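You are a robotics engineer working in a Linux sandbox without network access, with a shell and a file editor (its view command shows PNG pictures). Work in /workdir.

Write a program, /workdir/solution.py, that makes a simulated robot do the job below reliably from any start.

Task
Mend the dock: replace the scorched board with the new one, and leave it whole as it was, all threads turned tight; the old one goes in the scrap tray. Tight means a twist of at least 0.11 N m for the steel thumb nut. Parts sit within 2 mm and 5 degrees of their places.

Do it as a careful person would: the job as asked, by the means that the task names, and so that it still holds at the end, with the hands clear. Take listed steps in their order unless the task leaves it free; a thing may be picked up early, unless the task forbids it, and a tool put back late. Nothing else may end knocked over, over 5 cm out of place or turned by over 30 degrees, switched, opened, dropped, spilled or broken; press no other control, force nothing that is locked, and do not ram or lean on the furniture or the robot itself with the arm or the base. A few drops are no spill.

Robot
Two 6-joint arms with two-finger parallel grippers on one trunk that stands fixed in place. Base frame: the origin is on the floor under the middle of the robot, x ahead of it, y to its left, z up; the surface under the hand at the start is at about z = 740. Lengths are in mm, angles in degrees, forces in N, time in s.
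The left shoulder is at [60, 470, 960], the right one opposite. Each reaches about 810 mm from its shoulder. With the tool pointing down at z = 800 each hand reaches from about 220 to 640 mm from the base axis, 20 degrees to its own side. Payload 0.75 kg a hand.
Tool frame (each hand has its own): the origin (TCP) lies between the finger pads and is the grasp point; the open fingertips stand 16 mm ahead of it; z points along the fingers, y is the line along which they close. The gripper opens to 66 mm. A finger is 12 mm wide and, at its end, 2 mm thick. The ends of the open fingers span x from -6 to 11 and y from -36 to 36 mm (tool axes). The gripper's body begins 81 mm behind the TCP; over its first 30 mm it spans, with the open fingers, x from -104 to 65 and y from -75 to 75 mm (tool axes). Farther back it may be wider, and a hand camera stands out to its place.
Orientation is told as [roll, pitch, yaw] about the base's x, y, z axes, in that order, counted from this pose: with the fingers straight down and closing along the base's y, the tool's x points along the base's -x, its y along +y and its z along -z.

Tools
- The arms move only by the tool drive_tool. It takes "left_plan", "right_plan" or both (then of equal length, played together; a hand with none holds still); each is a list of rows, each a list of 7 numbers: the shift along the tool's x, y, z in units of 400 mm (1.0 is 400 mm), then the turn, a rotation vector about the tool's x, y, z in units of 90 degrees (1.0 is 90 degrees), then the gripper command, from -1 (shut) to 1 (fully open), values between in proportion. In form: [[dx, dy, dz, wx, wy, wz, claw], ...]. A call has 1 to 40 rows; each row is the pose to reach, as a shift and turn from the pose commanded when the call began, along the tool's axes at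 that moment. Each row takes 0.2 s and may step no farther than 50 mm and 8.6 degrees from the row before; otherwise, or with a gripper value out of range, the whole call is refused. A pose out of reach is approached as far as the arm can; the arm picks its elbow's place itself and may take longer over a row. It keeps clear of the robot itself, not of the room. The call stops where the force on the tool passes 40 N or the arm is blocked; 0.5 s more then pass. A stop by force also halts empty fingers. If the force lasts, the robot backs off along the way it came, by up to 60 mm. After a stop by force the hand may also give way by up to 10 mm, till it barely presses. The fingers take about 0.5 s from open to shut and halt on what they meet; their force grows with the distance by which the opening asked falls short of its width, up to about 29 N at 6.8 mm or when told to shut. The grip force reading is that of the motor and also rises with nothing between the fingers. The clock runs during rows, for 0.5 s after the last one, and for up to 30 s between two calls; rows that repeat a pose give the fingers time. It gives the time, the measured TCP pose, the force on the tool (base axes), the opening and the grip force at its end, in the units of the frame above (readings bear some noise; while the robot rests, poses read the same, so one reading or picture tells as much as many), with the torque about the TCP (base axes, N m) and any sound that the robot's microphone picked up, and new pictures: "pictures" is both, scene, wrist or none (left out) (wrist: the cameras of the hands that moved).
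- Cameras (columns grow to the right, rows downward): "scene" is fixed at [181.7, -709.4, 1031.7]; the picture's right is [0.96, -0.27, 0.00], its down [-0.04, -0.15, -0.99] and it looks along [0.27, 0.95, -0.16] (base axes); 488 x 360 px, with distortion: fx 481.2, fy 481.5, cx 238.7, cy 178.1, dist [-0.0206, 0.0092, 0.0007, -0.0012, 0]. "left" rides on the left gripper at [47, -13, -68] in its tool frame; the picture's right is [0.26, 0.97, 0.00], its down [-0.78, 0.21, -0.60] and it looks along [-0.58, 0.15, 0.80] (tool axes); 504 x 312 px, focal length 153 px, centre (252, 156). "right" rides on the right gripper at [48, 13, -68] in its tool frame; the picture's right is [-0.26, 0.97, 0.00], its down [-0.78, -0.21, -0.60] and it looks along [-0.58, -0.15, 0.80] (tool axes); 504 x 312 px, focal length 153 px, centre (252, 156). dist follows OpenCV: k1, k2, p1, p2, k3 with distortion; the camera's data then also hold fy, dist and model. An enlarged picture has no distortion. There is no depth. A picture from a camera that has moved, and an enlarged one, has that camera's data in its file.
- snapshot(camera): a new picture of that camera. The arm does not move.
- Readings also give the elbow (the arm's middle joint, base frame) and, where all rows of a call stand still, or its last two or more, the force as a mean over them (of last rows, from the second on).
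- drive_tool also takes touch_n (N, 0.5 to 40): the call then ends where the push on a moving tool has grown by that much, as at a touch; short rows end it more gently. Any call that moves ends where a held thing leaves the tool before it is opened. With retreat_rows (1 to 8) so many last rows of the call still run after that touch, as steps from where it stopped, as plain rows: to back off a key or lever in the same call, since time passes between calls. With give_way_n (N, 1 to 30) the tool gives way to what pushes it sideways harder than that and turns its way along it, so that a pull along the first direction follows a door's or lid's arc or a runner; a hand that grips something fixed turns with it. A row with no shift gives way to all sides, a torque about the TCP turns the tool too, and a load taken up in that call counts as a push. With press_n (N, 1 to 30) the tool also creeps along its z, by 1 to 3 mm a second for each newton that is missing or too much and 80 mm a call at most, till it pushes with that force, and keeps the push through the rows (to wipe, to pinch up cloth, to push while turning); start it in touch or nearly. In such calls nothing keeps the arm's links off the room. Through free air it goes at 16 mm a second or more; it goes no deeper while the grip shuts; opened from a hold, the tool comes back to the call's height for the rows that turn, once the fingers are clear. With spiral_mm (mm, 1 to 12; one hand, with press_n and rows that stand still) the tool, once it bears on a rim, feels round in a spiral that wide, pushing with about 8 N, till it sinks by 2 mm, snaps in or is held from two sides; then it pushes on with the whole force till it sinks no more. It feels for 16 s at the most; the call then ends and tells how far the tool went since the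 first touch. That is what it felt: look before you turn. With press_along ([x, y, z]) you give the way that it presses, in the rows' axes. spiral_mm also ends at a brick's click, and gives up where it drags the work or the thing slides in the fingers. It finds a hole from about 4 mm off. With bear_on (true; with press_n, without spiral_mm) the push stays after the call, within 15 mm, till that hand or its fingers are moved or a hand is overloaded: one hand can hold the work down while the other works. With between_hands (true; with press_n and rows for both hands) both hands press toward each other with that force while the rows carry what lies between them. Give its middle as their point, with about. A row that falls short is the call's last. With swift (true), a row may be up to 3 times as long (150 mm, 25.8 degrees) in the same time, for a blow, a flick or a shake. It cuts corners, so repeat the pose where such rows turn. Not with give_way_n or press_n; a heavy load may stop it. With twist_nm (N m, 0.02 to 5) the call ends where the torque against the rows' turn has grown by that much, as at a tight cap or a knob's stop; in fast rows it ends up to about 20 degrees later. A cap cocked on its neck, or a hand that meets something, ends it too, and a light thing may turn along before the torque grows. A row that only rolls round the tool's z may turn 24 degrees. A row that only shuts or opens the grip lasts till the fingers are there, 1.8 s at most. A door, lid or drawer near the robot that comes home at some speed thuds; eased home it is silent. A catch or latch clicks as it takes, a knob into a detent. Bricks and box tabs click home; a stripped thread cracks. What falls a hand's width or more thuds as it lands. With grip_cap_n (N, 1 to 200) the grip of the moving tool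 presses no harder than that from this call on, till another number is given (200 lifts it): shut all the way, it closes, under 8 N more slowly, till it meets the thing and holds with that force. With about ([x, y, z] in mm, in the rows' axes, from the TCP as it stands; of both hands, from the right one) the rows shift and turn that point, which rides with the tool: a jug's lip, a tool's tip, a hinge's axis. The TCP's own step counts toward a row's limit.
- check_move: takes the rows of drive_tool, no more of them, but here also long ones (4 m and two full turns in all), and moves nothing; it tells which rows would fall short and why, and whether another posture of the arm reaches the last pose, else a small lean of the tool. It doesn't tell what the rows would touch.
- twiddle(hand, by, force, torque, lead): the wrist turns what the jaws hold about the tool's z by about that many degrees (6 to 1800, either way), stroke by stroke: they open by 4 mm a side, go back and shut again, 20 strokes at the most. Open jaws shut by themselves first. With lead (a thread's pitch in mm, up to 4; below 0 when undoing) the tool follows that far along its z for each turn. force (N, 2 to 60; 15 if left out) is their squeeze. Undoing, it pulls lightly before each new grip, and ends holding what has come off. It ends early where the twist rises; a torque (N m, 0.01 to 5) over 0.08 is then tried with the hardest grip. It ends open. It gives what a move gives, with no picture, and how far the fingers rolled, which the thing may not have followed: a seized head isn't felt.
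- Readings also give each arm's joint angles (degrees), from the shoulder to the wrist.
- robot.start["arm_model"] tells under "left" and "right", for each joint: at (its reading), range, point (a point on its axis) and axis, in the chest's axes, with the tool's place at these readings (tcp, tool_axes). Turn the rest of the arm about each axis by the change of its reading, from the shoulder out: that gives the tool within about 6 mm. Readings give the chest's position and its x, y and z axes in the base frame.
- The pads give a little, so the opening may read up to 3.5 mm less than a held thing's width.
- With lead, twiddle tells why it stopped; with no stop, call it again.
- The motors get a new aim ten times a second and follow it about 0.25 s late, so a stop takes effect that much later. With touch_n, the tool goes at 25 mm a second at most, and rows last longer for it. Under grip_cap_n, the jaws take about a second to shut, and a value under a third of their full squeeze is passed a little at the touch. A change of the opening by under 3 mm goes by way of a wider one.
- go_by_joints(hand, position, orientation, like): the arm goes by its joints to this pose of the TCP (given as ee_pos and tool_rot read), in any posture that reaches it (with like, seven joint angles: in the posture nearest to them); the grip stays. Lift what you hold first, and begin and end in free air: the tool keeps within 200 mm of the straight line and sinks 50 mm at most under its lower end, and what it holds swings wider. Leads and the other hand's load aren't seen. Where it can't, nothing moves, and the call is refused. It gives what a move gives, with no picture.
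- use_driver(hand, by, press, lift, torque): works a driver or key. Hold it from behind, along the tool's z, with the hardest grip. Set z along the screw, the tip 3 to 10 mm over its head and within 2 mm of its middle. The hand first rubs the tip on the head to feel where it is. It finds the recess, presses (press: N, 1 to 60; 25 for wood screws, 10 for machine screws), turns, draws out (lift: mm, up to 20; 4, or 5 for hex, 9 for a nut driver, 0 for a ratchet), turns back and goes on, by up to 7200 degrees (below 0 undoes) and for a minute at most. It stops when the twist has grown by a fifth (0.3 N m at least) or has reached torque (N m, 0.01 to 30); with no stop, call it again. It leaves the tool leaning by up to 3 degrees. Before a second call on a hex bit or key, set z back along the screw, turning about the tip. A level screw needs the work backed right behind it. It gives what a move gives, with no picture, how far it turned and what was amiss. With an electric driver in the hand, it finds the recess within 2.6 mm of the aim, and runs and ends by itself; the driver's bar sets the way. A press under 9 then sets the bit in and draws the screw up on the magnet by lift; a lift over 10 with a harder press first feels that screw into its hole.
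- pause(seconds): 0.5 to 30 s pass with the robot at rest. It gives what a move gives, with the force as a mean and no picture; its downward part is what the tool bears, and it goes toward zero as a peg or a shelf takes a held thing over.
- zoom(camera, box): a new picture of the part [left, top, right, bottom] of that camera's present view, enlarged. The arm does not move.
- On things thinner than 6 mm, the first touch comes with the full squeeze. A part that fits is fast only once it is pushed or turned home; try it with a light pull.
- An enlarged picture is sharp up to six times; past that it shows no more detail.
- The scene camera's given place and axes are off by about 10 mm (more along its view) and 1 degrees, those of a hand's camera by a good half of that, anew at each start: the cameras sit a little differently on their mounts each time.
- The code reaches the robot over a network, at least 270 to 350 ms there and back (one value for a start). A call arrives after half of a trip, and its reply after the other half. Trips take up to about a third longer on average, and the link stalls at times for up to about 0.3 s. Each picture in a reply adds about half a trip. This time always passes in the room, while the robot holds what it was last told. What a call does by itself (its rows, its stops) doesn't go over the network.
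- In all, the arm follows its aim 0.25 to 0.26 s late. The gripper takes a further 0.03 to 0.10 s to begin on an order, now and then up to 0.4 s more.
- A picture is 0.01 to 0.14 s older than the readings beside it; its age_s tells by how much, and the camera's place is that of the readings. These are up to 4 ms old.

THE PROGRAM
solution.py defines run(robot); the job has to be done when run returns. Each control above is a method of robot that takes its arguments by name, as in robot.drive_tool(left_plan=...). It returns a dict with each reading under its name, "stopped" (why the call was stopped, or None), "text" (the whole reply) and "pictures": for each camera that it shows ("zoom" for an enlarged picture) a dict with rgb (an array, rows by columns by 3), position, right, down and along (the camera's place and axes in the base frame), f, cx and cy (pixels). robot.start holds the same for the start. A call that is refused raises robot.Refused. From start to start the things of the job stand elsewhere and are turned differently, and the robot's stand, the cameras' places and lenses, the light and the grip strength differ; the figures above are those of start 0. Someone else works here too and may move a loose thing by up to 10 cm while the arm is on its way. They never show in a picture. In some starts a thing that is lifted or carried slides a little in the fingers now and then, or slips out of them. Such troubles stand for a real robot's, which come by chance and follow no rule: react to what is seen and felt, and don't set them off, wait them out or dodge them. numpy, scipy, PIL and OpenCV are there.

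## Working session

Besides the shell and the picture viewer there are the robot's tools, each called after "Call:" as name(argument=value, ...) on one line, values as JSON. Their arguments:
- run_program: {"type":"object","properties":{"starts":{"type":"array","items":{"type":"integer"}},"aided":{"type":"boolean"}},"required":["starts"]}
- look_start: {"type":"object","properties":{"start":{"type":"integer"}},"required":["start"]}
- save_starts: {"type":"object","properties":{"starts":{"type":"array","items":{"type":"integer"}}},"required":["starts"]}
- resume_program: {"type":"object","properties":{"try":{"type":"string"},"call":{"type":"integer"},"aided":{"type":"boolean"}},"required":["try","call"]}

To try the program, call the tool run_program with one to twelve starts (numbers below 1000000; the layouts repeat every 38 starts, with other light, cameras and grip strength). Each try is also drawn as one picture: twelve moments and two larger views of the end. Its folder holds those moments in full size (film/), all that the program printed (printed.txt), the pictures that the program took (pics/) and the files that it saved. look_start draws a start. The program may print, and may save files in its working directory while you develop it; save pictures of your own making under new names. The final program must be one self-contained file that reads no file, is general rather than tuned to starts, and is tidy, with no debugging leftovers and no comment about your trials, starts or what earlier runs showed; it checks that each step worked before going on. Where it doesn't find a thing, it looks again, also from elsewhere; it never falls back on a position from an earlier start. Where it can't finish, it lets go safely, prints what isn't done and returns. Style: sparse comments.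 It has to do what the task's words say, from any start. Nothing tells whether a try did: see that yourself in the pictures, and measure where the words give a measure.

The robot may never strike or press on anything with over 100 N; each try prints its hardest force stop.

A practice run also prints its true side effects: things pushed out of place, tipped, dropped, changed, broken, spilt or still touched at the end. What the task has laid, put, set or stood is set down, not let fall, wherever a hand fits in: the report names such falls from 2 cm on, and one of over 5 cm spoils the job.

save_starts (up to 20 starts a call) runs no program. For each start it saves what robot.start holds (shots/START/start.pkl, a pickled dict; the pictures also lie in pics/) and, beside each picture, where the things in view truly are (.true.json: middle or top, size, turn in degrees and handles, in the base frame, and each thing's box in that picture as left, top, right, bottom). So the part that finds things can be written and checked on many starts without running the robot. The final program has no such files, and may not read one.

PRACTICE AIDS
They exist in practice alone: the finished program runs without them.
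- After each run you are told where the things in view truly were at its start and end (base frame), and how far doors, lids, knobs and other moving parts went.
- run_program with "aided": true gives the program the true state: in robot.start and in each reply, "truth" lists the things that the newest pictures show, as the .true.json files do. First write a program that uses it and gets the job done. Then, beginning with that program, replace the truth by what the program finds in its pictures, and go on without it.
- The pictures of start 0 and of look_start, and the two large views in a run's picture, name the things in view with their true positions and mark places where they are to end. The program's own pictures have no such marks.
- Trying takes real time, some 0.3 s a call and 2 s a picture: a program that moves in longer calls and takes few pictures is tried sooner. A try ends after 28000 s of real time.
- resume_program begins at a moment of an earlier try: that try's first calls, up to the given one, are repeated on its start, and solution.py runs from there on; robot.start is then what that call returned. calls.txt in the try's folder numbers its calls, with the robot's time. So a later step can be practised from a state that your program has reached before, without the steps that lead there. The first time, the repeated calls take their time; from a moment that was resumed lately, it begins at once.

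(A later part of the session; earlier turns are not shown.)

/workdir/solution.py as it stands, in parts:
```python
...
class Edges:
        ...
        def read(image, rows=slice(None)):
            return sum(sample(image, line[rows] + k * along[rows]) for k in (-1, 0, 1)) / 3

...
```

Call:
run_program(starts=[0,3], aided=true)

```text
start 0: the program ran to its end; ended at 263 s after 242 calls; force stops 0; side effects: none; picture: runs/010_start0/film.png
truly, at the start (base frame, mm): new board middle [465.0, -90.0, 748.0], turned -156.0 degrees; dock cover middle [380.0, 45.0, 768.0], turned -90.0 degrees; steel thumb nut middle [380.0, 100.0, 784.0], turned -90.0 degrees; steel thumb nut middle [380.0, -5.0, 784.0], turned -90.0 degrees; scrap tray top [405.0, 204.0, 744.0], turned 13.0 degrees; scrap tray middle [405.0, 204.0, 750.0], turned 13.0 degrees; dock base middle [380.0, 45.0, 766.0], turned -90.0 degrees; dock leaflet middle [655.0, -64.0, 873.0], turned -95.0 degrees; middle frame middle [490.0, -480.0, 751.0], turned -92.0 degrees
truly, at the end (base frame, mm): new board middle [465.0, -90.0, 748.0], turned -156.0 degrees; dock cover middle [380.0, 45.0, 768.0], turned -90.0 degrees; steel thumb nut middle [380.0, 100.0, 784.0], turned -90.0 degrees; steel thumb nut middle [380.0, -5.0, 784.0], turned -90.0 degrees; scrap tray top [405.0, 204.0, 744.0], turned 13.0 degrees; dock base middle [380.0, 45.0, 766.0], turned -90.0 degrees; scrap tray middle [405.0, 204.0, 750.0], turned 13.0 degrees; dock leaflet middle [655.0, -64.0, 873.0], turned -95.0 degrees; middle frame middle [490.0, -480.0, 751.0], turned -92.0 degrees; screen unit middle [620.0, -490.0, 746.0], turned -88.0 degrees; back shell middle [495.0, -700.0, 763.0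], turned -90.0 degrees
0.8   2.3 -12.6] [1.3 0.9 0.1] F [ 5.2 -5.  -1.2] Tz -0.01 gap 20.3 0.1
Q 1 [ 0.  -2.4  0.  -0.   0.   0. ] [-0.   -0.81 -0.41 -0.32  0.42  0.21]
  [231] 250.5 l drive_t at [432.8  98.7 848.9] err [ -0.2   1.7 -11.3] [1.  0.6 0.1] F [ 5.9 -5.8 -1.2] Tz -0.02 gap 20.3 0.1
Q 1 [ 0.  -2.2  0.  -0.   0.   0. ] [-0.   -0.87 -0.19 -0.32 -0.04  0.21]
  [232] 251.6 l drive_t at [432.   99.4 849.4] err [-0.7  2.1 -8.9] [1.1 0.6 0.1] F [-1.9  1.2 -2.2] Tz -0.01 gap 20.3 0.1
Q 1 [ 0. -2.  0. -0.  0.  0.] [ 0.01 -0.91 -0.22 -0.32  0.33  0.22]
  [233] 252.7 l drive_t at [432.5  98.9 849.7] err [ 0.   1.4 -6.8] [0.8 0.4 0.1] F [ 3.1 -2.8  0. ] Tz 0.05 gap 20.3 0.1
Q 1 [ 0.  -1.8  0.  -0.   0.   0. ] [ 0.01 -0.93 -0.24 -0.32  0.17  0.22]
  [234] 253.7 l drive_t at [432.8  98.3 849.8] err [ 0.6  0.5 -4.9] [0.5 0.1 0.1] F [ 2.5 -3.9 -0.7] Tz -0.01 gap 20.3 0.0
Q 1 [ 0.  -1.6  0.  -0.   0.   0. ] [ 0.03 -0.95 -0.22 -0.32 -0.03  0.24]
  [235] 254.8 l drive_t at [432.3  98.8 849.8] err [ 0.3  0.8 -3. ] [0.5 0.1 0.1] F [-1.9  1.  -0.5] Tz 0.03 gap 20.3 0.0
Q 1 [ 0.  -1.4  0.  -0.   0.   0. ] [ 0.03 -0.95 -0.22 -0.32  0.17  0.24]
  [236] 255.8 l drive_t at [432.3  98.8 849.9] err [ 0.6  0.5 -1.1] [ 0.4 -0.1  0.1] F [ 0.5 -0.9  0.4] Tz 0.03 gap 20.3 0.0
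Q 1 [ 0.  -1.2  0.  -0.   0.   0. ] [ 0.03 -0.96 -0.23 -0.32  0.19  0.24]
  [237] 256.9 l drive_t at [432.4  98.7 849.8] err [1.  0.1 0.6] [ 0.2 -0.2  0.1] F [-3.6  3.6  0.1] Tz -0.01 gap 20.3 0.1
Q 1 [ 0. -1.  0. -0.  0.  0.] [ 0.03 -0.92 -0.27 -0.32  0.2   0.24]
  [238] 258.0 l drive_t at [432.9  98.2 849.8] err [ 1.8 -0.7  2.5] [-0.1 -0.5  0.1] F [0.1 0.2 0.6] Tz 0.0 gap 20.3 0.0
Q 1 [ 0.  -0.8  0.  -0.   0.   0. ] [ 0.03 -0.92 -0.28 -0.32 -0.    0.24]
  [239] 259.1 l drive_t at [432.8  98.  849.5] err [ 1.9 -1.1  4. ] [-0.3 -0.6  0.1] F [0.5 0.5 1. ] Tz -0.01 gap 20.3 0.1
Q 1 [ 0.  -0.6  0.  -0.   0.   0. ] [ 0.02 -0.88 -0.28 -0.22 -0.03  0.19]
  [240] 260.1 l drive_t at [433.   98.8 846.6] err [ 2.4 -0.6  2.9] [-0.1 -0.6  0.1] F [-2.   3.1  0.5] Tz 0.03 gap 20.3 0.1
Q 1 [ 0.  -0.4  0.  -0.   0.   0. ] [ 0.01 -0.54 -0.34 -0.43 -0.02  0.27]
  [241] 261.3 l drive_t at [430.7  99.6 843.2] err [ 0.4 -0.1  1.4] [ 0.1 -0.1  0. ] F [-2.9  3.6  0.8] Tz 0.02 gap 20.3 0.1
Q 1 [ 0.  -0.2  0.  -0.   0.   0. ] [ 0.01 -0.23 -0.22 -0.11  0.25  0.05]
  [242] 262.4 l drive_t at [431.4  99.5 842.4] err [ 1.4 -0.5  2.4] [-0.1 -0.3  0. ] F [-3.1  3.2  0.4] Tz -0.02 gap 20.3 0.0
Q 1 [ 0.  0.  0. -0.  0.  0.] [-0.03 -0.12 -0.26 -0.11  0.08  0.01]

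start 3: the program ran to its end; ended at 184 s after 80 calls; force stops 0; side effects: dock base was pushed out of place; picture: runs/010_start3/film.png
truly, at the start (base frame, mm): new board middle [263.0, 157.0, 748.0], turned 141.0 degrees; dock cover middle [380.0, 145.0, 768.0], turned -90.0 degrees; steel thumb nut middle [380.0, 200.0, 784.0], turned -90.0 degrees; steel thumb nut middle [380.0, 95.0, 784.0], turned -90.0 degrees; scrap tray top [495.0, 259.0, 744.0], turned -103.0 degrees; dock base middle [380.0, 145.0, 766.0], turned -90.0 degrees; scrap tray middle [495.0, 259.0, 750.0], turned -103.0 degrees; dock leaflet middle [689.0, 88.0, 873.0], turned -98.0 degrees
truly, at the end (base frame, mm): new board middle [263.0, 157.0, 748.0], turned 141.0 degrees; dock cover middle [350.0, 275.0, 768.0], turned 123.0 degrees; steel thumb nut middle [381.0, 230.0, 792.0], turned 129.0 degrees; steel thumb nut middle [324.0, 318.0, 781.0], turned 123.0 degrees; scrap tray top [503.0, 306.0, 744.0], turned -119.0 degrees; dock base middle [351.0, 274.0, 766.0], turned 123.0 degrees; scrap tray middle [503.0, 306.0, 750.0], turned -119.0 degrees; middle frame middle [490.0, -380.0, 751.0], turned -92.0 degrees; dock leaflet middle [689.0, 88.0, 873.0], turned -98.0 degrees; back shell middle [495.0, -600.0, 763.0], turned -90.0 degrees; screen unit middle [620.0, -390.0, 746.0], turned -88.0 degrees
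': 139.0, 'tilt': 8, 'foot_top_z': [786.0, 799.0]}
  [67] 154.5 l drive_t at [377.9 201.2 801. ] err [-2.1  1.2 -3.6] [0.3 0.4 0.3] F [-0.7  1.2  0.9] Tz -0.03 gap 21.9 0.0
nut 0.08544303797468354 27 [ 0.13 -0.07 -0.08] [ 2.74  0.15 15.09] {'name': 'steel thumb nut', 'centre': [377.0, 229.0, 792.0], 'size': [15.0, 15.0, 11.0], 'yaw': 127.0, 'tilt': 4, 'foot_top_z': [786.0, 799.0]}
  [69] 159.3 l drive_t at [377.8 201.2 801.1] err [-2.2  1.2 -4.2] [ 0.3  0.5 -0.4] F [ 1.7 -2.1  0. ] Tz 0.01 gap 0.0 25.7
[ 41.   27.9   0.  103.2  -1.5  49.3 167.3]
nut 0.0875 7 [ 0.2   0.57 -1.28] [ 2.18 -1.57 16.39] {'name': 'steel thumb nut', 'centre': [377.0, 229.0, 792.0], 'size': [15.0, 15.0, 11.0], 'yaw': 127.0, 'tilt': 4, 'foot_top_z': [786.0, 799.0]}
  [71] 164.1 l drive_t at [378.7 200.5 802. ] err [-1.3  0.5 -3.3] [0.4 0.2 0.3] F [-1.5  1.1  0.1] Tz -0.03 gap 21.9 0.0
nut 0.07523510971786834 24 [ 0.4   0.04 -1.26] [ 1.88 -0.28 17.28] {'name': 'steel thumb nut', 'centre': [380.0, 230.0, 792.0], 'size': [15.0, 15.0, 11.0], 'yaw': 129.0, 'tilt': 4, 'foot_top_z': [786.0, 799.0]}
  [73] 168.9 l drive_t at [378.4 200.6 801.7] err [-1.6  0.6 -4.2] [ 0.3  0.4 -0.4] F [-0.5  0.5 -0.4] Tz 0.01 gap 0.0 25.6
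[ 41.   27.9   0.  103.   -1.6  49.3 167.4]
nut 0.06666666666666667 5 [ 0.01 -0.1  -2.15] [ 1.74 -0.88 17.87] {'name': 'steel thumb nut', 'centre': [380.0, 230.0, 792.0], 'size': [15.0, 15.0, 11.0], 'yaw': 129.0, 'tilt': 4, 'foot_top_z': [786.0, 799.0]}
  [75] 173.7 l drive_t at [378.3 201.2 801.4] err [-1.7  1.2 -4.5] [0.4 0.5 0.3] F [ 0.3 -0.5  0.6] Tz 0.04 gap 21.9 0.0
nut 0.06752411575562701 21 [ 0.34  0.41 -1.71] [ 2.4  -0.18 17.12] {'name': 'steel thumb nut', 'centre': [380.0, 230.0, 792.0], 'size': [15.0, 15.0, 11.0], 'yaw': 129.0, 'tilt': 4, 'foot_top_z': [786.0, 799.0]}
  [77] 178.6 l drive_t at [376.8 201.2 800.5] err [-3.2  1.2 -6.1] [ 0.4  0.6 -0.5] F [-0.2 -0.8 -0.8] Tz 0.0 gap 0.0 26.1
[ 41.1  27.9   0.  103.3  -1.6  49.3 167.4]
nut 0.1111111111111111 11 [ 0.58  0.73 -0.64] [ 2.91 -2.76 15.14] {'name': 'steel thumb nut', 'centre': [380.0, 230.0, 792.0], 'size': [15.0, 15.0, 11.0], 'yaw': 129.0, 'tilt': 4, 'foot_top_z': [786.0, 799.0]}
  [79] 183.4 l drive_t at [377.5 201.3 801.2] err [-2.5  1.3 -5.4] [0.5 0.4 0.4] F [-1.2  0.2 -1.2] Tz 0.01 gap 21.9 0.1
nut 0.0707395498392283 22 [ 0.66  0.22 -1.93] [ 3.53 -0.4  17.14] {'name': 'steel thumb nut', 'centre': [381.0, 230.0, 792.0], 'size': [15.0, 15.0, 11.0], 'yaw': 129.0, 'tilt': 4, 'foot_top_z': [786.0, 799.0]}
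```

```bash
cd /workdir; cut -c1-230 runs/010_start3/printed.txt | sed "s/'name': 'steel thumb nut', //; s/'size': .15.0, 15.0, 11.0., //" | head -75; grep '^Q' runs/010_start0/printed.txt | awk 'NR<=192' | python3 -c "
import sys,re
import numpy as np
L=[[float(x) for x in re.findall(r'-?\d+\.?\d*',l)] for l in sys.stdin]
for j in (4,3,0,2):
    r=[l for l in L if l[0]==j]
    print(j,' '.join('%.2f>%.2f'%(l[1+j],l[7+j]) for l in r))
"
```

```text
  [1] 3.6 r drive_t at [ 281.  -400.4  979.5] err [ 1.  -0.4 -0.5] [ 0.9 -0.1 -0.1] F [3.3 0.2 1.3] Tz 0.01 gap 66.0 0.0
  [2] 7.1 l drive_t at [350.6  27.9 833.5] err [0.6 2.9 3.5] [ 0.4 -0.   0.2] F [-3.4  5.5  0.6] Tz 0.0 gap 66.0 0.0
  [3] 8.9 l drive_t at [351.2  27.  833.4] err [1.2 2.  3.4] [ 0.3 -0.1  0.1] F [-2.1  2.9  1.2] Tz 0.04 gap 33.9 0.1
  [5] 11.2 l drive_t at [351.2  26.9 833.4] err [1.2 1.9 3.4] [ 0.3 -0.1  0.1] F [-2.5  2.8  0.7] Tz -0.03 gap 62.1 0.0
mount 1.0 [ 2.61 -4.47 -3.52] [-0.1   0.94  0.48]
  [7] 15.3 l drive_t at [382.  144.4 863.4] err [ 2.  -0.6  1.4] [ 0.3 -0.2  0.1] F [ 0.7 -1.6  2.4] Tz 0.01 gap 62.1 0.1
look 0.9620081411126187 709 [ 2.37 -0.56 -1.  ] [ 0.95 -1.02 -2.07]
  [9] 19.2 l drive_t at [381.7 198.4 833.1] err [ 1.7 -1.6  5.6] [-0.  -0.1  0.2] F [ 0.3 -0.2  1.8] Tz 0.04 gap 24.0 0.0
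look 0.7198177676537585 316 [-0.51  0.04  0.15] [-0.12  0.1  -0.31]
  [11] 22.2 l drive_t at [382.6 199.6 816.7] err [ 2.6 -0.4  5.2] [-0.  -0.3 -0. ] F [ 0.9 -0.4  2.3] Tz 0.03 gap 24.0 0.0
  [12] 24.7 l drive_t at [380.9 201.  808.9] err [ 0.9  1.  -2.6] [-0.1  0.1 -0.1] F [-0.6 -0.4  1.8] Tz -0.01 gap 24.0 0.1
  [13] 27.1 l drive_t at [379.2 199.  812.6] err [-0.8 -1.   1.1] [-0.1  0.1  0.2] F [-1.   0.6  2. ] Tz -0.01 gap 24.0 0.1
  [14] 29.5 l drive_t at [379.6 199.1 812. ] err [-0.4 -0.9  0.5] [ 0.2 -0.1  0.3] F [-0.3  0.8  2. ] Tz 0.03 gap 24.0 0.0
  [15] 32.0 l drive_t at [380.7 199.6 810.8] err [ 0.7 -0.4 -0.7] [-0.  -0.3 -0.3] F [ 1.  -0.2  1.7] Tz 0.01 gap 24.0 0.2
  [16] 34.4 l drive_t at [379.8 201.5 811.4] err [-0.2  1.5 -0.1] [0.3 0.1 0.1] F [-0.8  1.1  1.6] Tz 0.02 gap 24.0 0.1
  [17] 36.2 l drive_t at [380.5 200.  798.5] err [0.5 0.  1. ] [ 0.2 -0.   0.1] F [1.5 0.5 0.7] Tz 0.03 gap 24.0 0.1
nut 0.6063492063492063 191 [ 0.15 -0.57 -0.23] [-0.19 -0.74 19.76] {'centre': [380.0, 200.0, 784.0], 'yaw': -90.0, 'tilt': 0, 'foot_top_z': [779.0, 790.0]}
  [19] 39.4 l drive_t at [384.9 202.  796.3] err [ 4.9  2.  -1.2] [-0.2 -0.4  2.5] F [ 4.6 -2.1  1.4] Tz 0.26 gap 24.0 7.2
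nut 0.16033755274261605 38 [ 0.94  1.44 -1.89] [-3.45  2.24 19.2 ] {'centre': [380.0, 200.0, 784.0], 'yaw': -98.0, 'tilt': 0, 'foot_top_z': [779.0, 790.0]}
  [21] 44.2 l drive_t at [380.1 198.3 796.2] err [ 0.1 -1.7 -1.3] [-0.2 -0.1 -0.4] F [ 2.8 -1.3  5. ] Tz 0.01 gap 12.6 33.0
[ 41.1  28.7   0.  103.   -1.6  47.9 167.5]
nut 0.6724890829694323 154 [-1.28 -0.18 -0.12] [-2.06  0.15 17.34] {'centre': [380.0, 200.0, 785.0], 'yaw': -121.0, 'tilt': 0, 'foot_top_z': [780.0, 791.0]}
  [23] 48.8 l drive_t at [379.7 201.1 795.4] err [-0.3  1.1 -2.1] [0.3 0.1 0.6] F [-0.3  0.2  1. ] Tz -0.01 gap 21.6 0.0
nut 0.48427672955974843 154 [-1.22 -1.28 -1.09] [ 0.38  2.63 16.51] {'centre': [379.0, 199.0, 785.0], 'yaw': -122.0, 'tilt': 0, 'foot_top_z': [780.0, 791.0]}
  [25] 53.6 l drive_t at [379.  200.2 796.1] err [-1.   0.2 -2. ] [ 0.1  0.2 -0.4] F [-0.1  0.   6.4] Tz 0.0 gap 13.5 33.2
[ 41.   28.6   0.  103.2  -1.5  48.2 167.4]
nut 0.575 161 [-0.87 -0.33 -0.37] [ 0.6   0.19 16.5 ] {'centre': [380.0, 200.0, 786.0], 'yaw': -148.0, 'tilt': 0, 'foot_top_z': [780.0, 791.0]}
  [27] 58.4 l drive_t at [378.9 201.2 795.5] err [-1.1  1.2 -2.6] [0.3 0.3 0.5] F [ 0.6 -0.9  0.7] Tz -0.03 gap 21.6 0.1
nut 0.53125 170 [-1.1  -0.88 -0.26] [ 1.11  1.92 15.78] {'centre': [380.0, 200.0, 786.0], 'yaw': -150.0, 'tilt': 0, 'foot_top_z': [780.0, 791.0]}
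  [29] 63.2 l drive_t at [379.1 200.5 796. ] err [-0.9  0.5 -2.8] [ 0.1  0.3 -0.6] F [ 0.6 -2.3  5.1] Tz -0.02 gap 12.9 32.7
[ 41.   28.6   0.  103.2  -1.6  48.2 167.1]
nut 0.583011583011583 151 [-0.89  0.13  0.17] [ 0.43  0.18 15.87] {'centre': [380.0, 200.0, 787.0], 'yaw': -167.0, 'tilt': 0, 'foot_top_z': [781.0, 792.0]}
  [31] 68.0 l drive_t at [378.8 200.9 795.7] err [-1.2  0.9 -3.1] [0.2 0.1 0.2] F [ 2.  -0.6  1.7] Tz 0.01 gap 21.9 0.4
nut 0.5186335403726708 167 [-0.99 -1.02 -0.32] [ 1.18  1.66 15.05] {'centre': [380.0, 200.0, 787.0], 'yaw': 175.0, 'tilt': 0, 'foot_top_z': [781.0, 792.0]}
  [33] 72.7 l drive_t at [378.5 201.  796.2] err [-1.5  1.  -3.2] [ 0.3  0.3 -0.3] F [-1.5  1.5  4.5] Tz -0.01 gap 12.9 32.9
[ 41.   28.6   0.  103.2  -1.7  48.4 167.5]
nut 0.6090225563909775 162 [-1.    0.02  0.08] [ 1.23  0.2  15.14] {'centre': [380.0, 200.0, 787.0], 'yaw': 150.0, 'tilt': 0, 'foot_top_z': [782.0, 793.0]}
  [35] 77.5 l drive_t at [378.4 200.3 796.1] err [-1.6  0.3 -3.3] [0.3 0.2 0.4] F [ 1.4 -0.7  0.5] Tz -0.02 gap 21.9 0.0
nut 0.5782747603833865 181 [-1.09 -0.2  -0.79] [ 0.81  0.27 14.92] {'centre': [380.0, 200.0, 787.0], 'yaw': 150.0, 'tilt': 0, 'foot_top_z': [782.0, 793.0]}
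  [37] 82.3 l drive_t at [378.9 200.8 796.6] err [-1.1  0.8 -3.5] [ 0.4  0.3 -0.8] F [ 2.  -0.9  6.2] Tz -0.04 gap 13.5 32.8
[ 41.   28.6   0.  103.1  -1.7  48.6 167. ]
nut 0.6319444444444444 182 [-0.85  0.15 -0.3 ] [ 0.85  0.19 14.93] {'centre': [380.0, 200.0, 788.0], 'yaw': 125.0, 'tilt': 0, 'foot_top_z': [783.0, 794.0]}
  [39] 87.3 l drive_t at [378.4 200.1 796.4] err [-1.6  0.1 -3.7] [0.3 0.2 0.5] F [0.3 0.6 0.8] Tz 0.06 gap 21.6 0.0
nut 0.5686900958466453 178 [-1.19 -0.21 -1.02] [ 0.62  0.14 14.45] {'centre': [380.0, 200.0, 788.0], 'yaw': 125.0, 'tilt': 0, 'foot_top_z': [783.0, 794.0]}
  [41] 92.0 l drive_t at [378.8 200.6 796.9] err [-1.2  0.6 -3.8] [ 0.4  0.3 -0.5] F [ 0.4 -0.3  5.8] Tz 0.0 gap 12.9 33.3
[ 41.   28.6   0.  103.1  -1.7  48.6 167.3]
nut 0.6363636363636364 175 [-1.09  0.12 -0.43] [ 0.62  0.2  14.36] {'centre': [380.0, 200.0, 789.0], 'yaw': 104.0, 'tilt': 0, 'foot_top_z': [783.0, 794.0]}
  [43] 96.8 l drive_t at [378.4 201.2 796.1] err [-1.6  1.2 -4.6] [0.4 0.4 0.5] F [-1.2  1.3 -0.1] Tz -0.03 gap 21.9 0.0
nut 0.6068111455108359 196 [-0.83 -0.14 -0.48] [ 1.47  0.89 13.6 ] {'centre': [380.0, 200.0, 789.0], 'yaw': 104.0, 'tilt': 0, 'foot_top_z': [783.0, 794.0]}
  [45] 101.6 l drive_t at [378.7 201.1 797.1] err [-1.3  1.1 -4.3] [ 0.5  0.5 -0.4] F [ 1.6 -0.4 -0.3] Tz 0.03 gap 13.5 32.8
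[ 40.9  28.6   0.  103.   -1.6  48.9 167.3]
nut 0.5016393442622951 153 [-0.03 -0.63  1.35] [ 2.34  0.03 12.75] {'centre': [380.0, 200.0, 790.0], 'yaw': 79.0, 'tilt': 2, 'foot_top_z': [784.0, 795.0]}
  [47] 106.4 l drive_t at [377.7 201.3 796.4] err [-2.3  1.3 -5. ] [0.5 0.5 0.4] F [-0.7  1.4 -1. ] Tz 0.0 gap 21.6 0.0
nut 0.6408668730650154 207 [-0.76 -0.26 -0.91] [ 2.3   0.76 13.32] {'centre': [380.0, 200.0, 789.0], 'yaw': 79.0, 'tilt': 0, 'foot_top_z': [784.0, 795.0]}
  [49] 111.2 l drive_t at [378.1 201.5 796.3] err [-1.9  1.5 -5.7] [ 0.4  0.5 -0.7] F [-1.7  0.2  0.2] Tz -0.03 gap 12.9 32.8
[ 41.   28.5   0.  103.2  -1.6  48.6 167.1]
nut 0.5935251798561151 165 [-1.3   0.33 -1.11] [ 1.48  0.21 13.43] {'centre': [379.0, 201.0, 789.0], 'yaw': 59.0, 'tilt': 0, 'foot_top_z': [784.0, 795.0]}
  [51] 116.4 l drive_t at [377.8 201.5 796.3] err [-2.2  1.5 -5.7] [0.4 0.5 0.4] F [ 2.7 -1.9 -0.8] Tz 0.02 gap 21.9 0.0
nut 0.6118012422360248 197 [-1.51 -0.19 -0.82] [ 1.58  1.24 13.14] {'centre': [379.0, 201.0, 789.0], 'yaw': 59.0, 'tilt': 0, 'foot_top_z': [784.0, 795.0]}
  [53] 121.2 l drive_t at [378.1 201.7 797.4] err [-1.9  1.7 -5.3] [ 0.5  0.6 -0.3] F [-0.8  0.   0.7] Tz 0.04 gap 13.2 33.4
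[ 41.   28.5   0.  103.   -1.6  49.1 167.5]
nut 0.6182432432432432 183 [-0.69  0.11  0.34] [ 2.22 -0.   13.07] {'centre': [380.0, 200.0, 791.0], 'yaw': 31.0, 'tilt': 1, 'foot_top_z': [785.0, 796.0]}
  [55] 125.8 l drive_t at [377.8 200.9 797.4] err [-2.2  0.9 -5.3] [0.4 0.6 0.3] F [ 1.  -0.1 -0.4] Tz -0.05 gap 22.2 0.1
nut 0.6217948717948718 194 [-0.62  0.05 -1.95] [ 2.02  0.08 14.37] {'centre': [380.0, 200.0, 789.0], 'yaw': 31.0, 'tilt': 0, 'foot_top_z': [784.0, 795.0]}
  [57] 130.6 l drive_t at [378.3 201.3 797.4] err [-1.7  1.3 -5.9] [ 0.4  0.5 -0.2] F [-0.6 -0.7 -0.1] Tz 0.02 gap 12.9 32.9
[ 41.   28.5   0.  103.1  -1.6  48.8 167.6]
nut 0.6485507246376812 179 [-1.1   0.27 -1.  ] [ 1.38  0.13 14.42] {'centre': [379.0, 200.0, 789.0], 'yaw': 13.0, 'tilt': 1, 'foot_top_z': [784.0, 795.0]}
  [59] 135.4 l drive_t at [378.  201.2 797.5] err [-2.   1.2 -5.8] [0.4 0.5 0.5] F [ 0.8 -0.2 -0.4] Tz 0.07 gap 21.9 0.0
nut 0.6105919003115264 196 [-1.02  0.15 -0.94] [ 1.55  0.55 14.46] {'centre': [379.0, 200.0, 789.0], 'yaw': 13.0, 'tilt': 0, 'foot_top_z': [784.0, 795.0]}
  [61] 140.1 l drive_t at [378.3 201.9 797.7] err [-1.7  1.9 -6.3] [ 0.5  0.5 -0.1] F [ 1.2 -1.6  0.2] Tz 0.0 gap 13.5 33.0
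[ 40.9  28.4   0.  103.2  -1.6  48.9 167.6]
nut 0.6164383561643836 180 [-0.9   0.61 -0.57] [ 1.73  0.14 14.29] {'centre': [379.0, 201.0, 789.0], 'yaw': -12.0, 'tilt': 0, 'foot_top_z': [784.0, 795.0]}
  [63] 144.9 l drive_t at [376.3 202.7 797. ] err [-3.7  2.7 -7. ] [0.7 0.8 0.5] F [-0.7  1.3 -1.7] Tz 0.03 gap 21.6 0.0
nut 0.6099071207430341 197 [-0.89 -0.05 -0.87] [ 4.05  1.23 13.84] {'centre': [379.0, 200.0, 789.0], 'yaw': -75.0, 'tilt': 0, 'foot_top_z': [784.0, 795.0]}
  [65] 149.7 l drive_t at [376.5 197.2 802.2] err [-3.5 -2.8 -2.4] [ 0.   0.2 -1.7] F [-1.4 -1.5  2.3] Tz -0.14 gap 6.0 32.8
4 0.12>0.39 0.24>0.34 0.36>0.58 0.48>0.57 0.60>0.68 0.72>0.74 0.84>0.68 0.96>0.90 1.08>1.46 1.20>1.46 1.32>1.46 1.44>1.81 1.32>1.81 1.20>1.84 1.08>1.85 0.96>1.95 0.84>0.94 0.72>1.08 0.60>1.18 0.48>0.76 0.36>0.76 0.24>0.74 0.12>0.76 0.00>0.31 -0.12>0.29 -0.24>0.26 -0.36>0.27 -0.48>-0.26 -0.60>-0.28 -0.72>-0.30 -0.84>-0.30 -0.96>-0.71 -1.08>-0.72 -1.20>-0.74 -1.32>-0.74 -1.44>-1.10 -1.32>-1.10 -1.20>-1.11 -1.08>-1.14 -0.96>-1.17 -0.84>-0.53 -0.72>-0.52 -0.60>-0.35 -0.48>-0.32 -0.36>-0.32 -0.24>-0.13 -0.12>-0.11 0.00>0.24
3 0.12>-0.21 0.24>-0.21 0.36>-0.21 0.48>0.11 0.60>0.11 0.72>0.32 0.84>0.43 0.96>0.43 1.08>0.75 1.20>0.75 1.32>0.96 1.44>1.07 1.32>1.07 1.20>1.07 1.08>1.07 0.96>0.86 0.84>0.86 0.72>0.86 0.60>0.22 0.48>0.11 0.36>0.11 0.24>0.11 0.12>0.11 -0.00>0.11 -0.12>-0.53 -0.24>-0.53 -0.36>-0.53 -0.48>-0.75 -0.60>-0.75 -0.72>-0.75 -0.84>-0.85 -0.96>-0.85 -1.08>-1.07 -1.20>-1.28 -1.32>-1.28 -1.44>-1.28 -1.32>-1.28 -1.20>-1.28 -1.08>-1.28 -0.96>-1.28 -0.84>-1.28 -0.72>-0.96 -0.60>-0.96 -0.48>-0.96 -0.36>-0.64 -0.24>-0.64 -0.12>-0.64 -0.00>-0.43
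0 0.10>-0.06 0.20>-0.05 0.30>0.15 0.40>0.16 0.50>0.38 0.60>0.43 0.70>0.53 0.80>0.61 0.90>0.75 1.00>0.80 1.10>0.98 1.20>0.96 1.10>1.02 1.00>1.02 0.90>1.01 0.80>1.01 0.70>0.91 0.60>0.79 0.50>0.73 0.40>0.61 0.30>0.55 0.20>0.45 0.10>0.18 0.00>0.12 -0.10>-0.05 -0.20>-0.09 -0.30>-0.22 -0.40>-0.26 -0.50>-0.33 -0.60>-0.43 -0.70>-0.47 -0.80>-0.55 -0.90>-0.72 -1.00>-0.74 -1.10>-0.82 -1.20>-0.96 -1.10>-0.96 -1.00>-0.96 -0.90>-0.96 -0.80>-0.92 -0.70>-0.94 -0.60>-0.69 -0.50>-0.66 -0.40>-0.61 -0.30>-0.42 -0.20>-0.35 -0.10>-0.24 0.00>-0.21
2 0.12>-0.20 0.24>-0.20 0.36>-0.24 0.48>-0.08 0.60>0.22 0.72>0.21 0.84>0.51 0.96>0.46 1.08>0.49 1.20>0.57 1.32>0.94 1.44>1.00 1.32>1.01 1.20>1.01 1.08>0.95 0.96>0.75 0.84>0.56 0.72>0.21 0.60>0.29 0.48>0.33 0.36>0.02 0.24>-0.06 0.12>0.02 0.00>-0.23 -0.12>-0.31 -0.24>-0.51 -0.36>-0.51 -0.48>-0.65 -0.60>-0.95 -0.72>-0.93 -0.84>-0.93 -0.96>-1.17 -1.08>-1.33 -1.20>-1.39 -1.32>-1.52 -1.44>-1.70 -1.32>-1.76 -1.20>-1.76 -1.08>-1.70 -0.96>-1.50 -0.84>-1.19 -0.72>-1.05 -0.60>-1.02 -0.48>-0.99 -0.36>-0.81 -0.24>-0.84 -0.12>-0.30 0.00>-0.38
```

View /workdir/runs/010_start3/film.png

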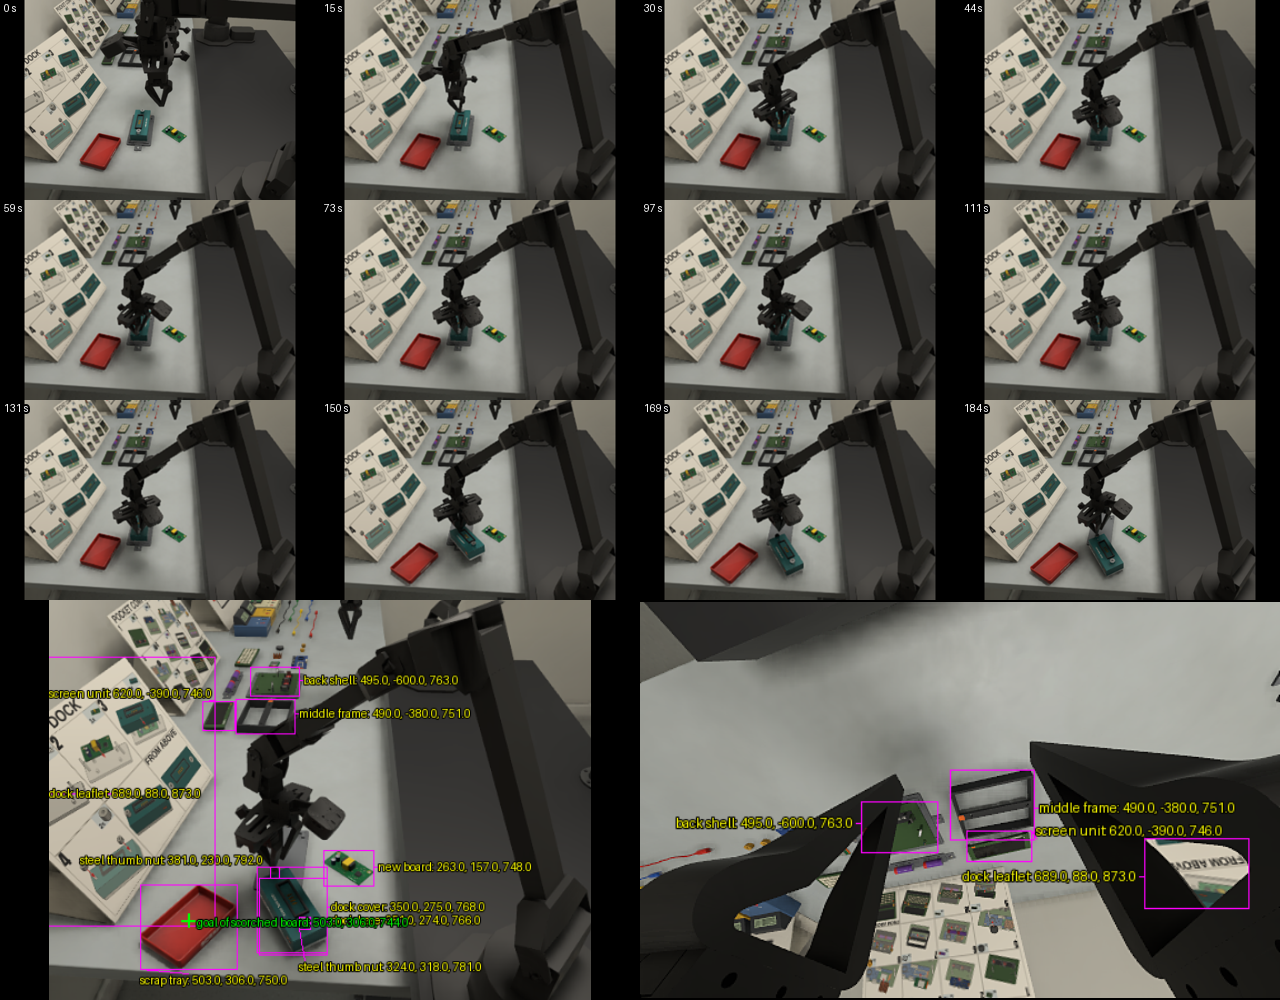

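```bash
cd /workdir/dev; cat > /workdir/tmp/k1.py <<'EOF'
import sys; sys.path.insert(0,'/workdir/dev')
from lib0 import *
np.set_printoptions(precision=2,suppress=True,linewidth=200)
s=pickle.load(open('/workdir/shots/0/start.pkl','rb'))
print(open('/workdir/runs/006_start0/solution.py').read()[-1500:])
L=pickle.load(open('/workdir/runs/006_start0/L.pkl','rb'))
print(len(L),type(L[0]),[type(x) for x in L[0]])
EOF
python3 /workdir/tmp/k1.py; tail -c 1800 /workdir/runs/008_start0/solution.py
```

```text
rn p,R@s.R
        A=np.array(A);P=np.array(P)
        return p,R@s.R,np.vstack([np.cross(A,p-P).T*np.pi/180,A.T])
    def ik(s,p,R,q):
        q=np.array(q,float)
        for i in range(30):
            a,B,J=s.fk(q,True)
            e=np.r_[p-a,Rot.from_matrix(R@B.T).as_rotvec(degrees=True)]
            if np.abs(e).max()<1e-4:break
            q+=np.clip(np.linalg.solve(J,e),-10,10)
        return q
import time
def run(robot):
    a=Arm(robot,'left'); K=Kin(robot.start,'left')
    a.cR=R0.copy()
    L=[]
    a.show=lambda t:None
    def qm(): return K.ik(a.p,a.R,np.delete(a.last['left_joint angles'],2))
    def log(tag):
        qc=K.ik(a.cp,a.cR,qm())
        L.append((tag,a.last['time'],qc,qm(),a.cp,a.p,a.last['left_contact_force'],a.last['left_wrist_torque'],a.last['left_joint angles']))
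    t0=time.time()
    a.go([430,100,850]); log('go')
    for k in range(8): a.go(); log('still')
    for k in range(6): a.last=robot.pause(seconds=1); log('pause')
    a.last=robot.pause(seconds=10); log('pause10')
    for k in range(4): a.go(hold=4); log('still5')
    q0=K.ik(a.cp,a.cR,qm())
    for j in range(6):
        q=q0.copy()
        for sg,n in ((1,10),(-1,20),(1,10)):
            for k in range(n):
                q[j]+=sg*[0.1,0.15,0.15,0.2,0.15,0.2][j]
                a.go(*K.fk(q)); log('j%d'%j)
    print(robot.check_move(left_plan=[[0,0,0,0,0,0,1]]))
    print(robot.check_move(left_plan=[[-1,0,0,0,0,0,1]]))
    pickle.dump(L,open('L.pkl','wb'))
    print(time.time()-t0)

260 <class 'tuple'> [<class 'str'>, <class 'float'>, <class 'numpy.ndarray'>, <class 'numpy.ndarray'>, <class 'numpy.ndarray'>, <class 'numpy.ndarray'>, <class 'list'>, <class 'list'>, <class 'list'>]
eros(3);A=[];P=[]
        Rs=Rot.from_rotvec(s.ax*np.radians(q-s.at)[:,None]).as_matrix()
        for i in range(6):
            A.append(R@s.ax[i]);P.append(R@s.pt[i]+t)
            t=t+R@(s.pt[i]-Rs[i]@s.pt[i]);R=R@Rs[i]
        p=R@s.tcp+t
        if not jac: return p,R@s.R
        A=np.array(A);P=np.array(P)
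        return p,R@s.R,np.vstack([np.cross(A,p-P).T*np.pi/180,A.T])
    def ik(s,p,R,q):
        q=np.array(q,float)
        for i in range(30):
            a,B,J=s.fk(q,True)
            e=np.r_[p-a,Rot.from_matrix(R@B.T).as_rotvec(degrees=True)]
            if np.abs(e).max()<1e-4:break
            q+=np.clip(np.linalg.solve(J,e),-10,10)
        return q
def run(robot):
    a=Arm(robot,'left'); K=Kin(robot.start,'left')
    a.cR=R0.copy()
    L=[]
    a.show=lambda t:None
    def qm(): return K.ik(a.p,a.R,np.delete(a.last['left_joint angles'],2))
    def log(tag):
        qc=K.ik(a.cp,a.cR,qm())
        L.append((tag,a.last['time'],qc,qm(),a.cp,a.p,a.last['left_contact_force'],a.last['left_wrist_torque'],a.last['left_joint angles'],a.last['left_tool_rot'],a.last['stopped']))
    a.go([430,100,880]); log('go')
    a.go([430,100,860],step=5); log('go')
    for k in range(12): a.go(a.cp+[0,0,-0.01]); log('tiny')
    for k in range(12): a.go(a.cp+[0,0,-0.3]); log('0.3')
    for k in range(12): a.go(a.cp+[0,0,-1]); log('1')
    for k in range(12): a.go(a.cp+[0,0,-1],touch_n=30); log('1touch')
    a.go([430,100,880]); a.go([430,100,860],step=5); log('go')
    for k in range(12): a.go(a.cp+[0,0,-1],step=0.2); log('1slow')
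    for k in range(8): a.go(a.cp+[0,0,-3],step=1); log('3')
    for k in range(8): a.go(gap=[20,30][k%2]); log('grip')
    for k in range(6):
        a.go([430,100,880]); a.go([430,100,850],step=3); log('redo')
    pickle.dump(L,open('L.pkl','wb'))
```

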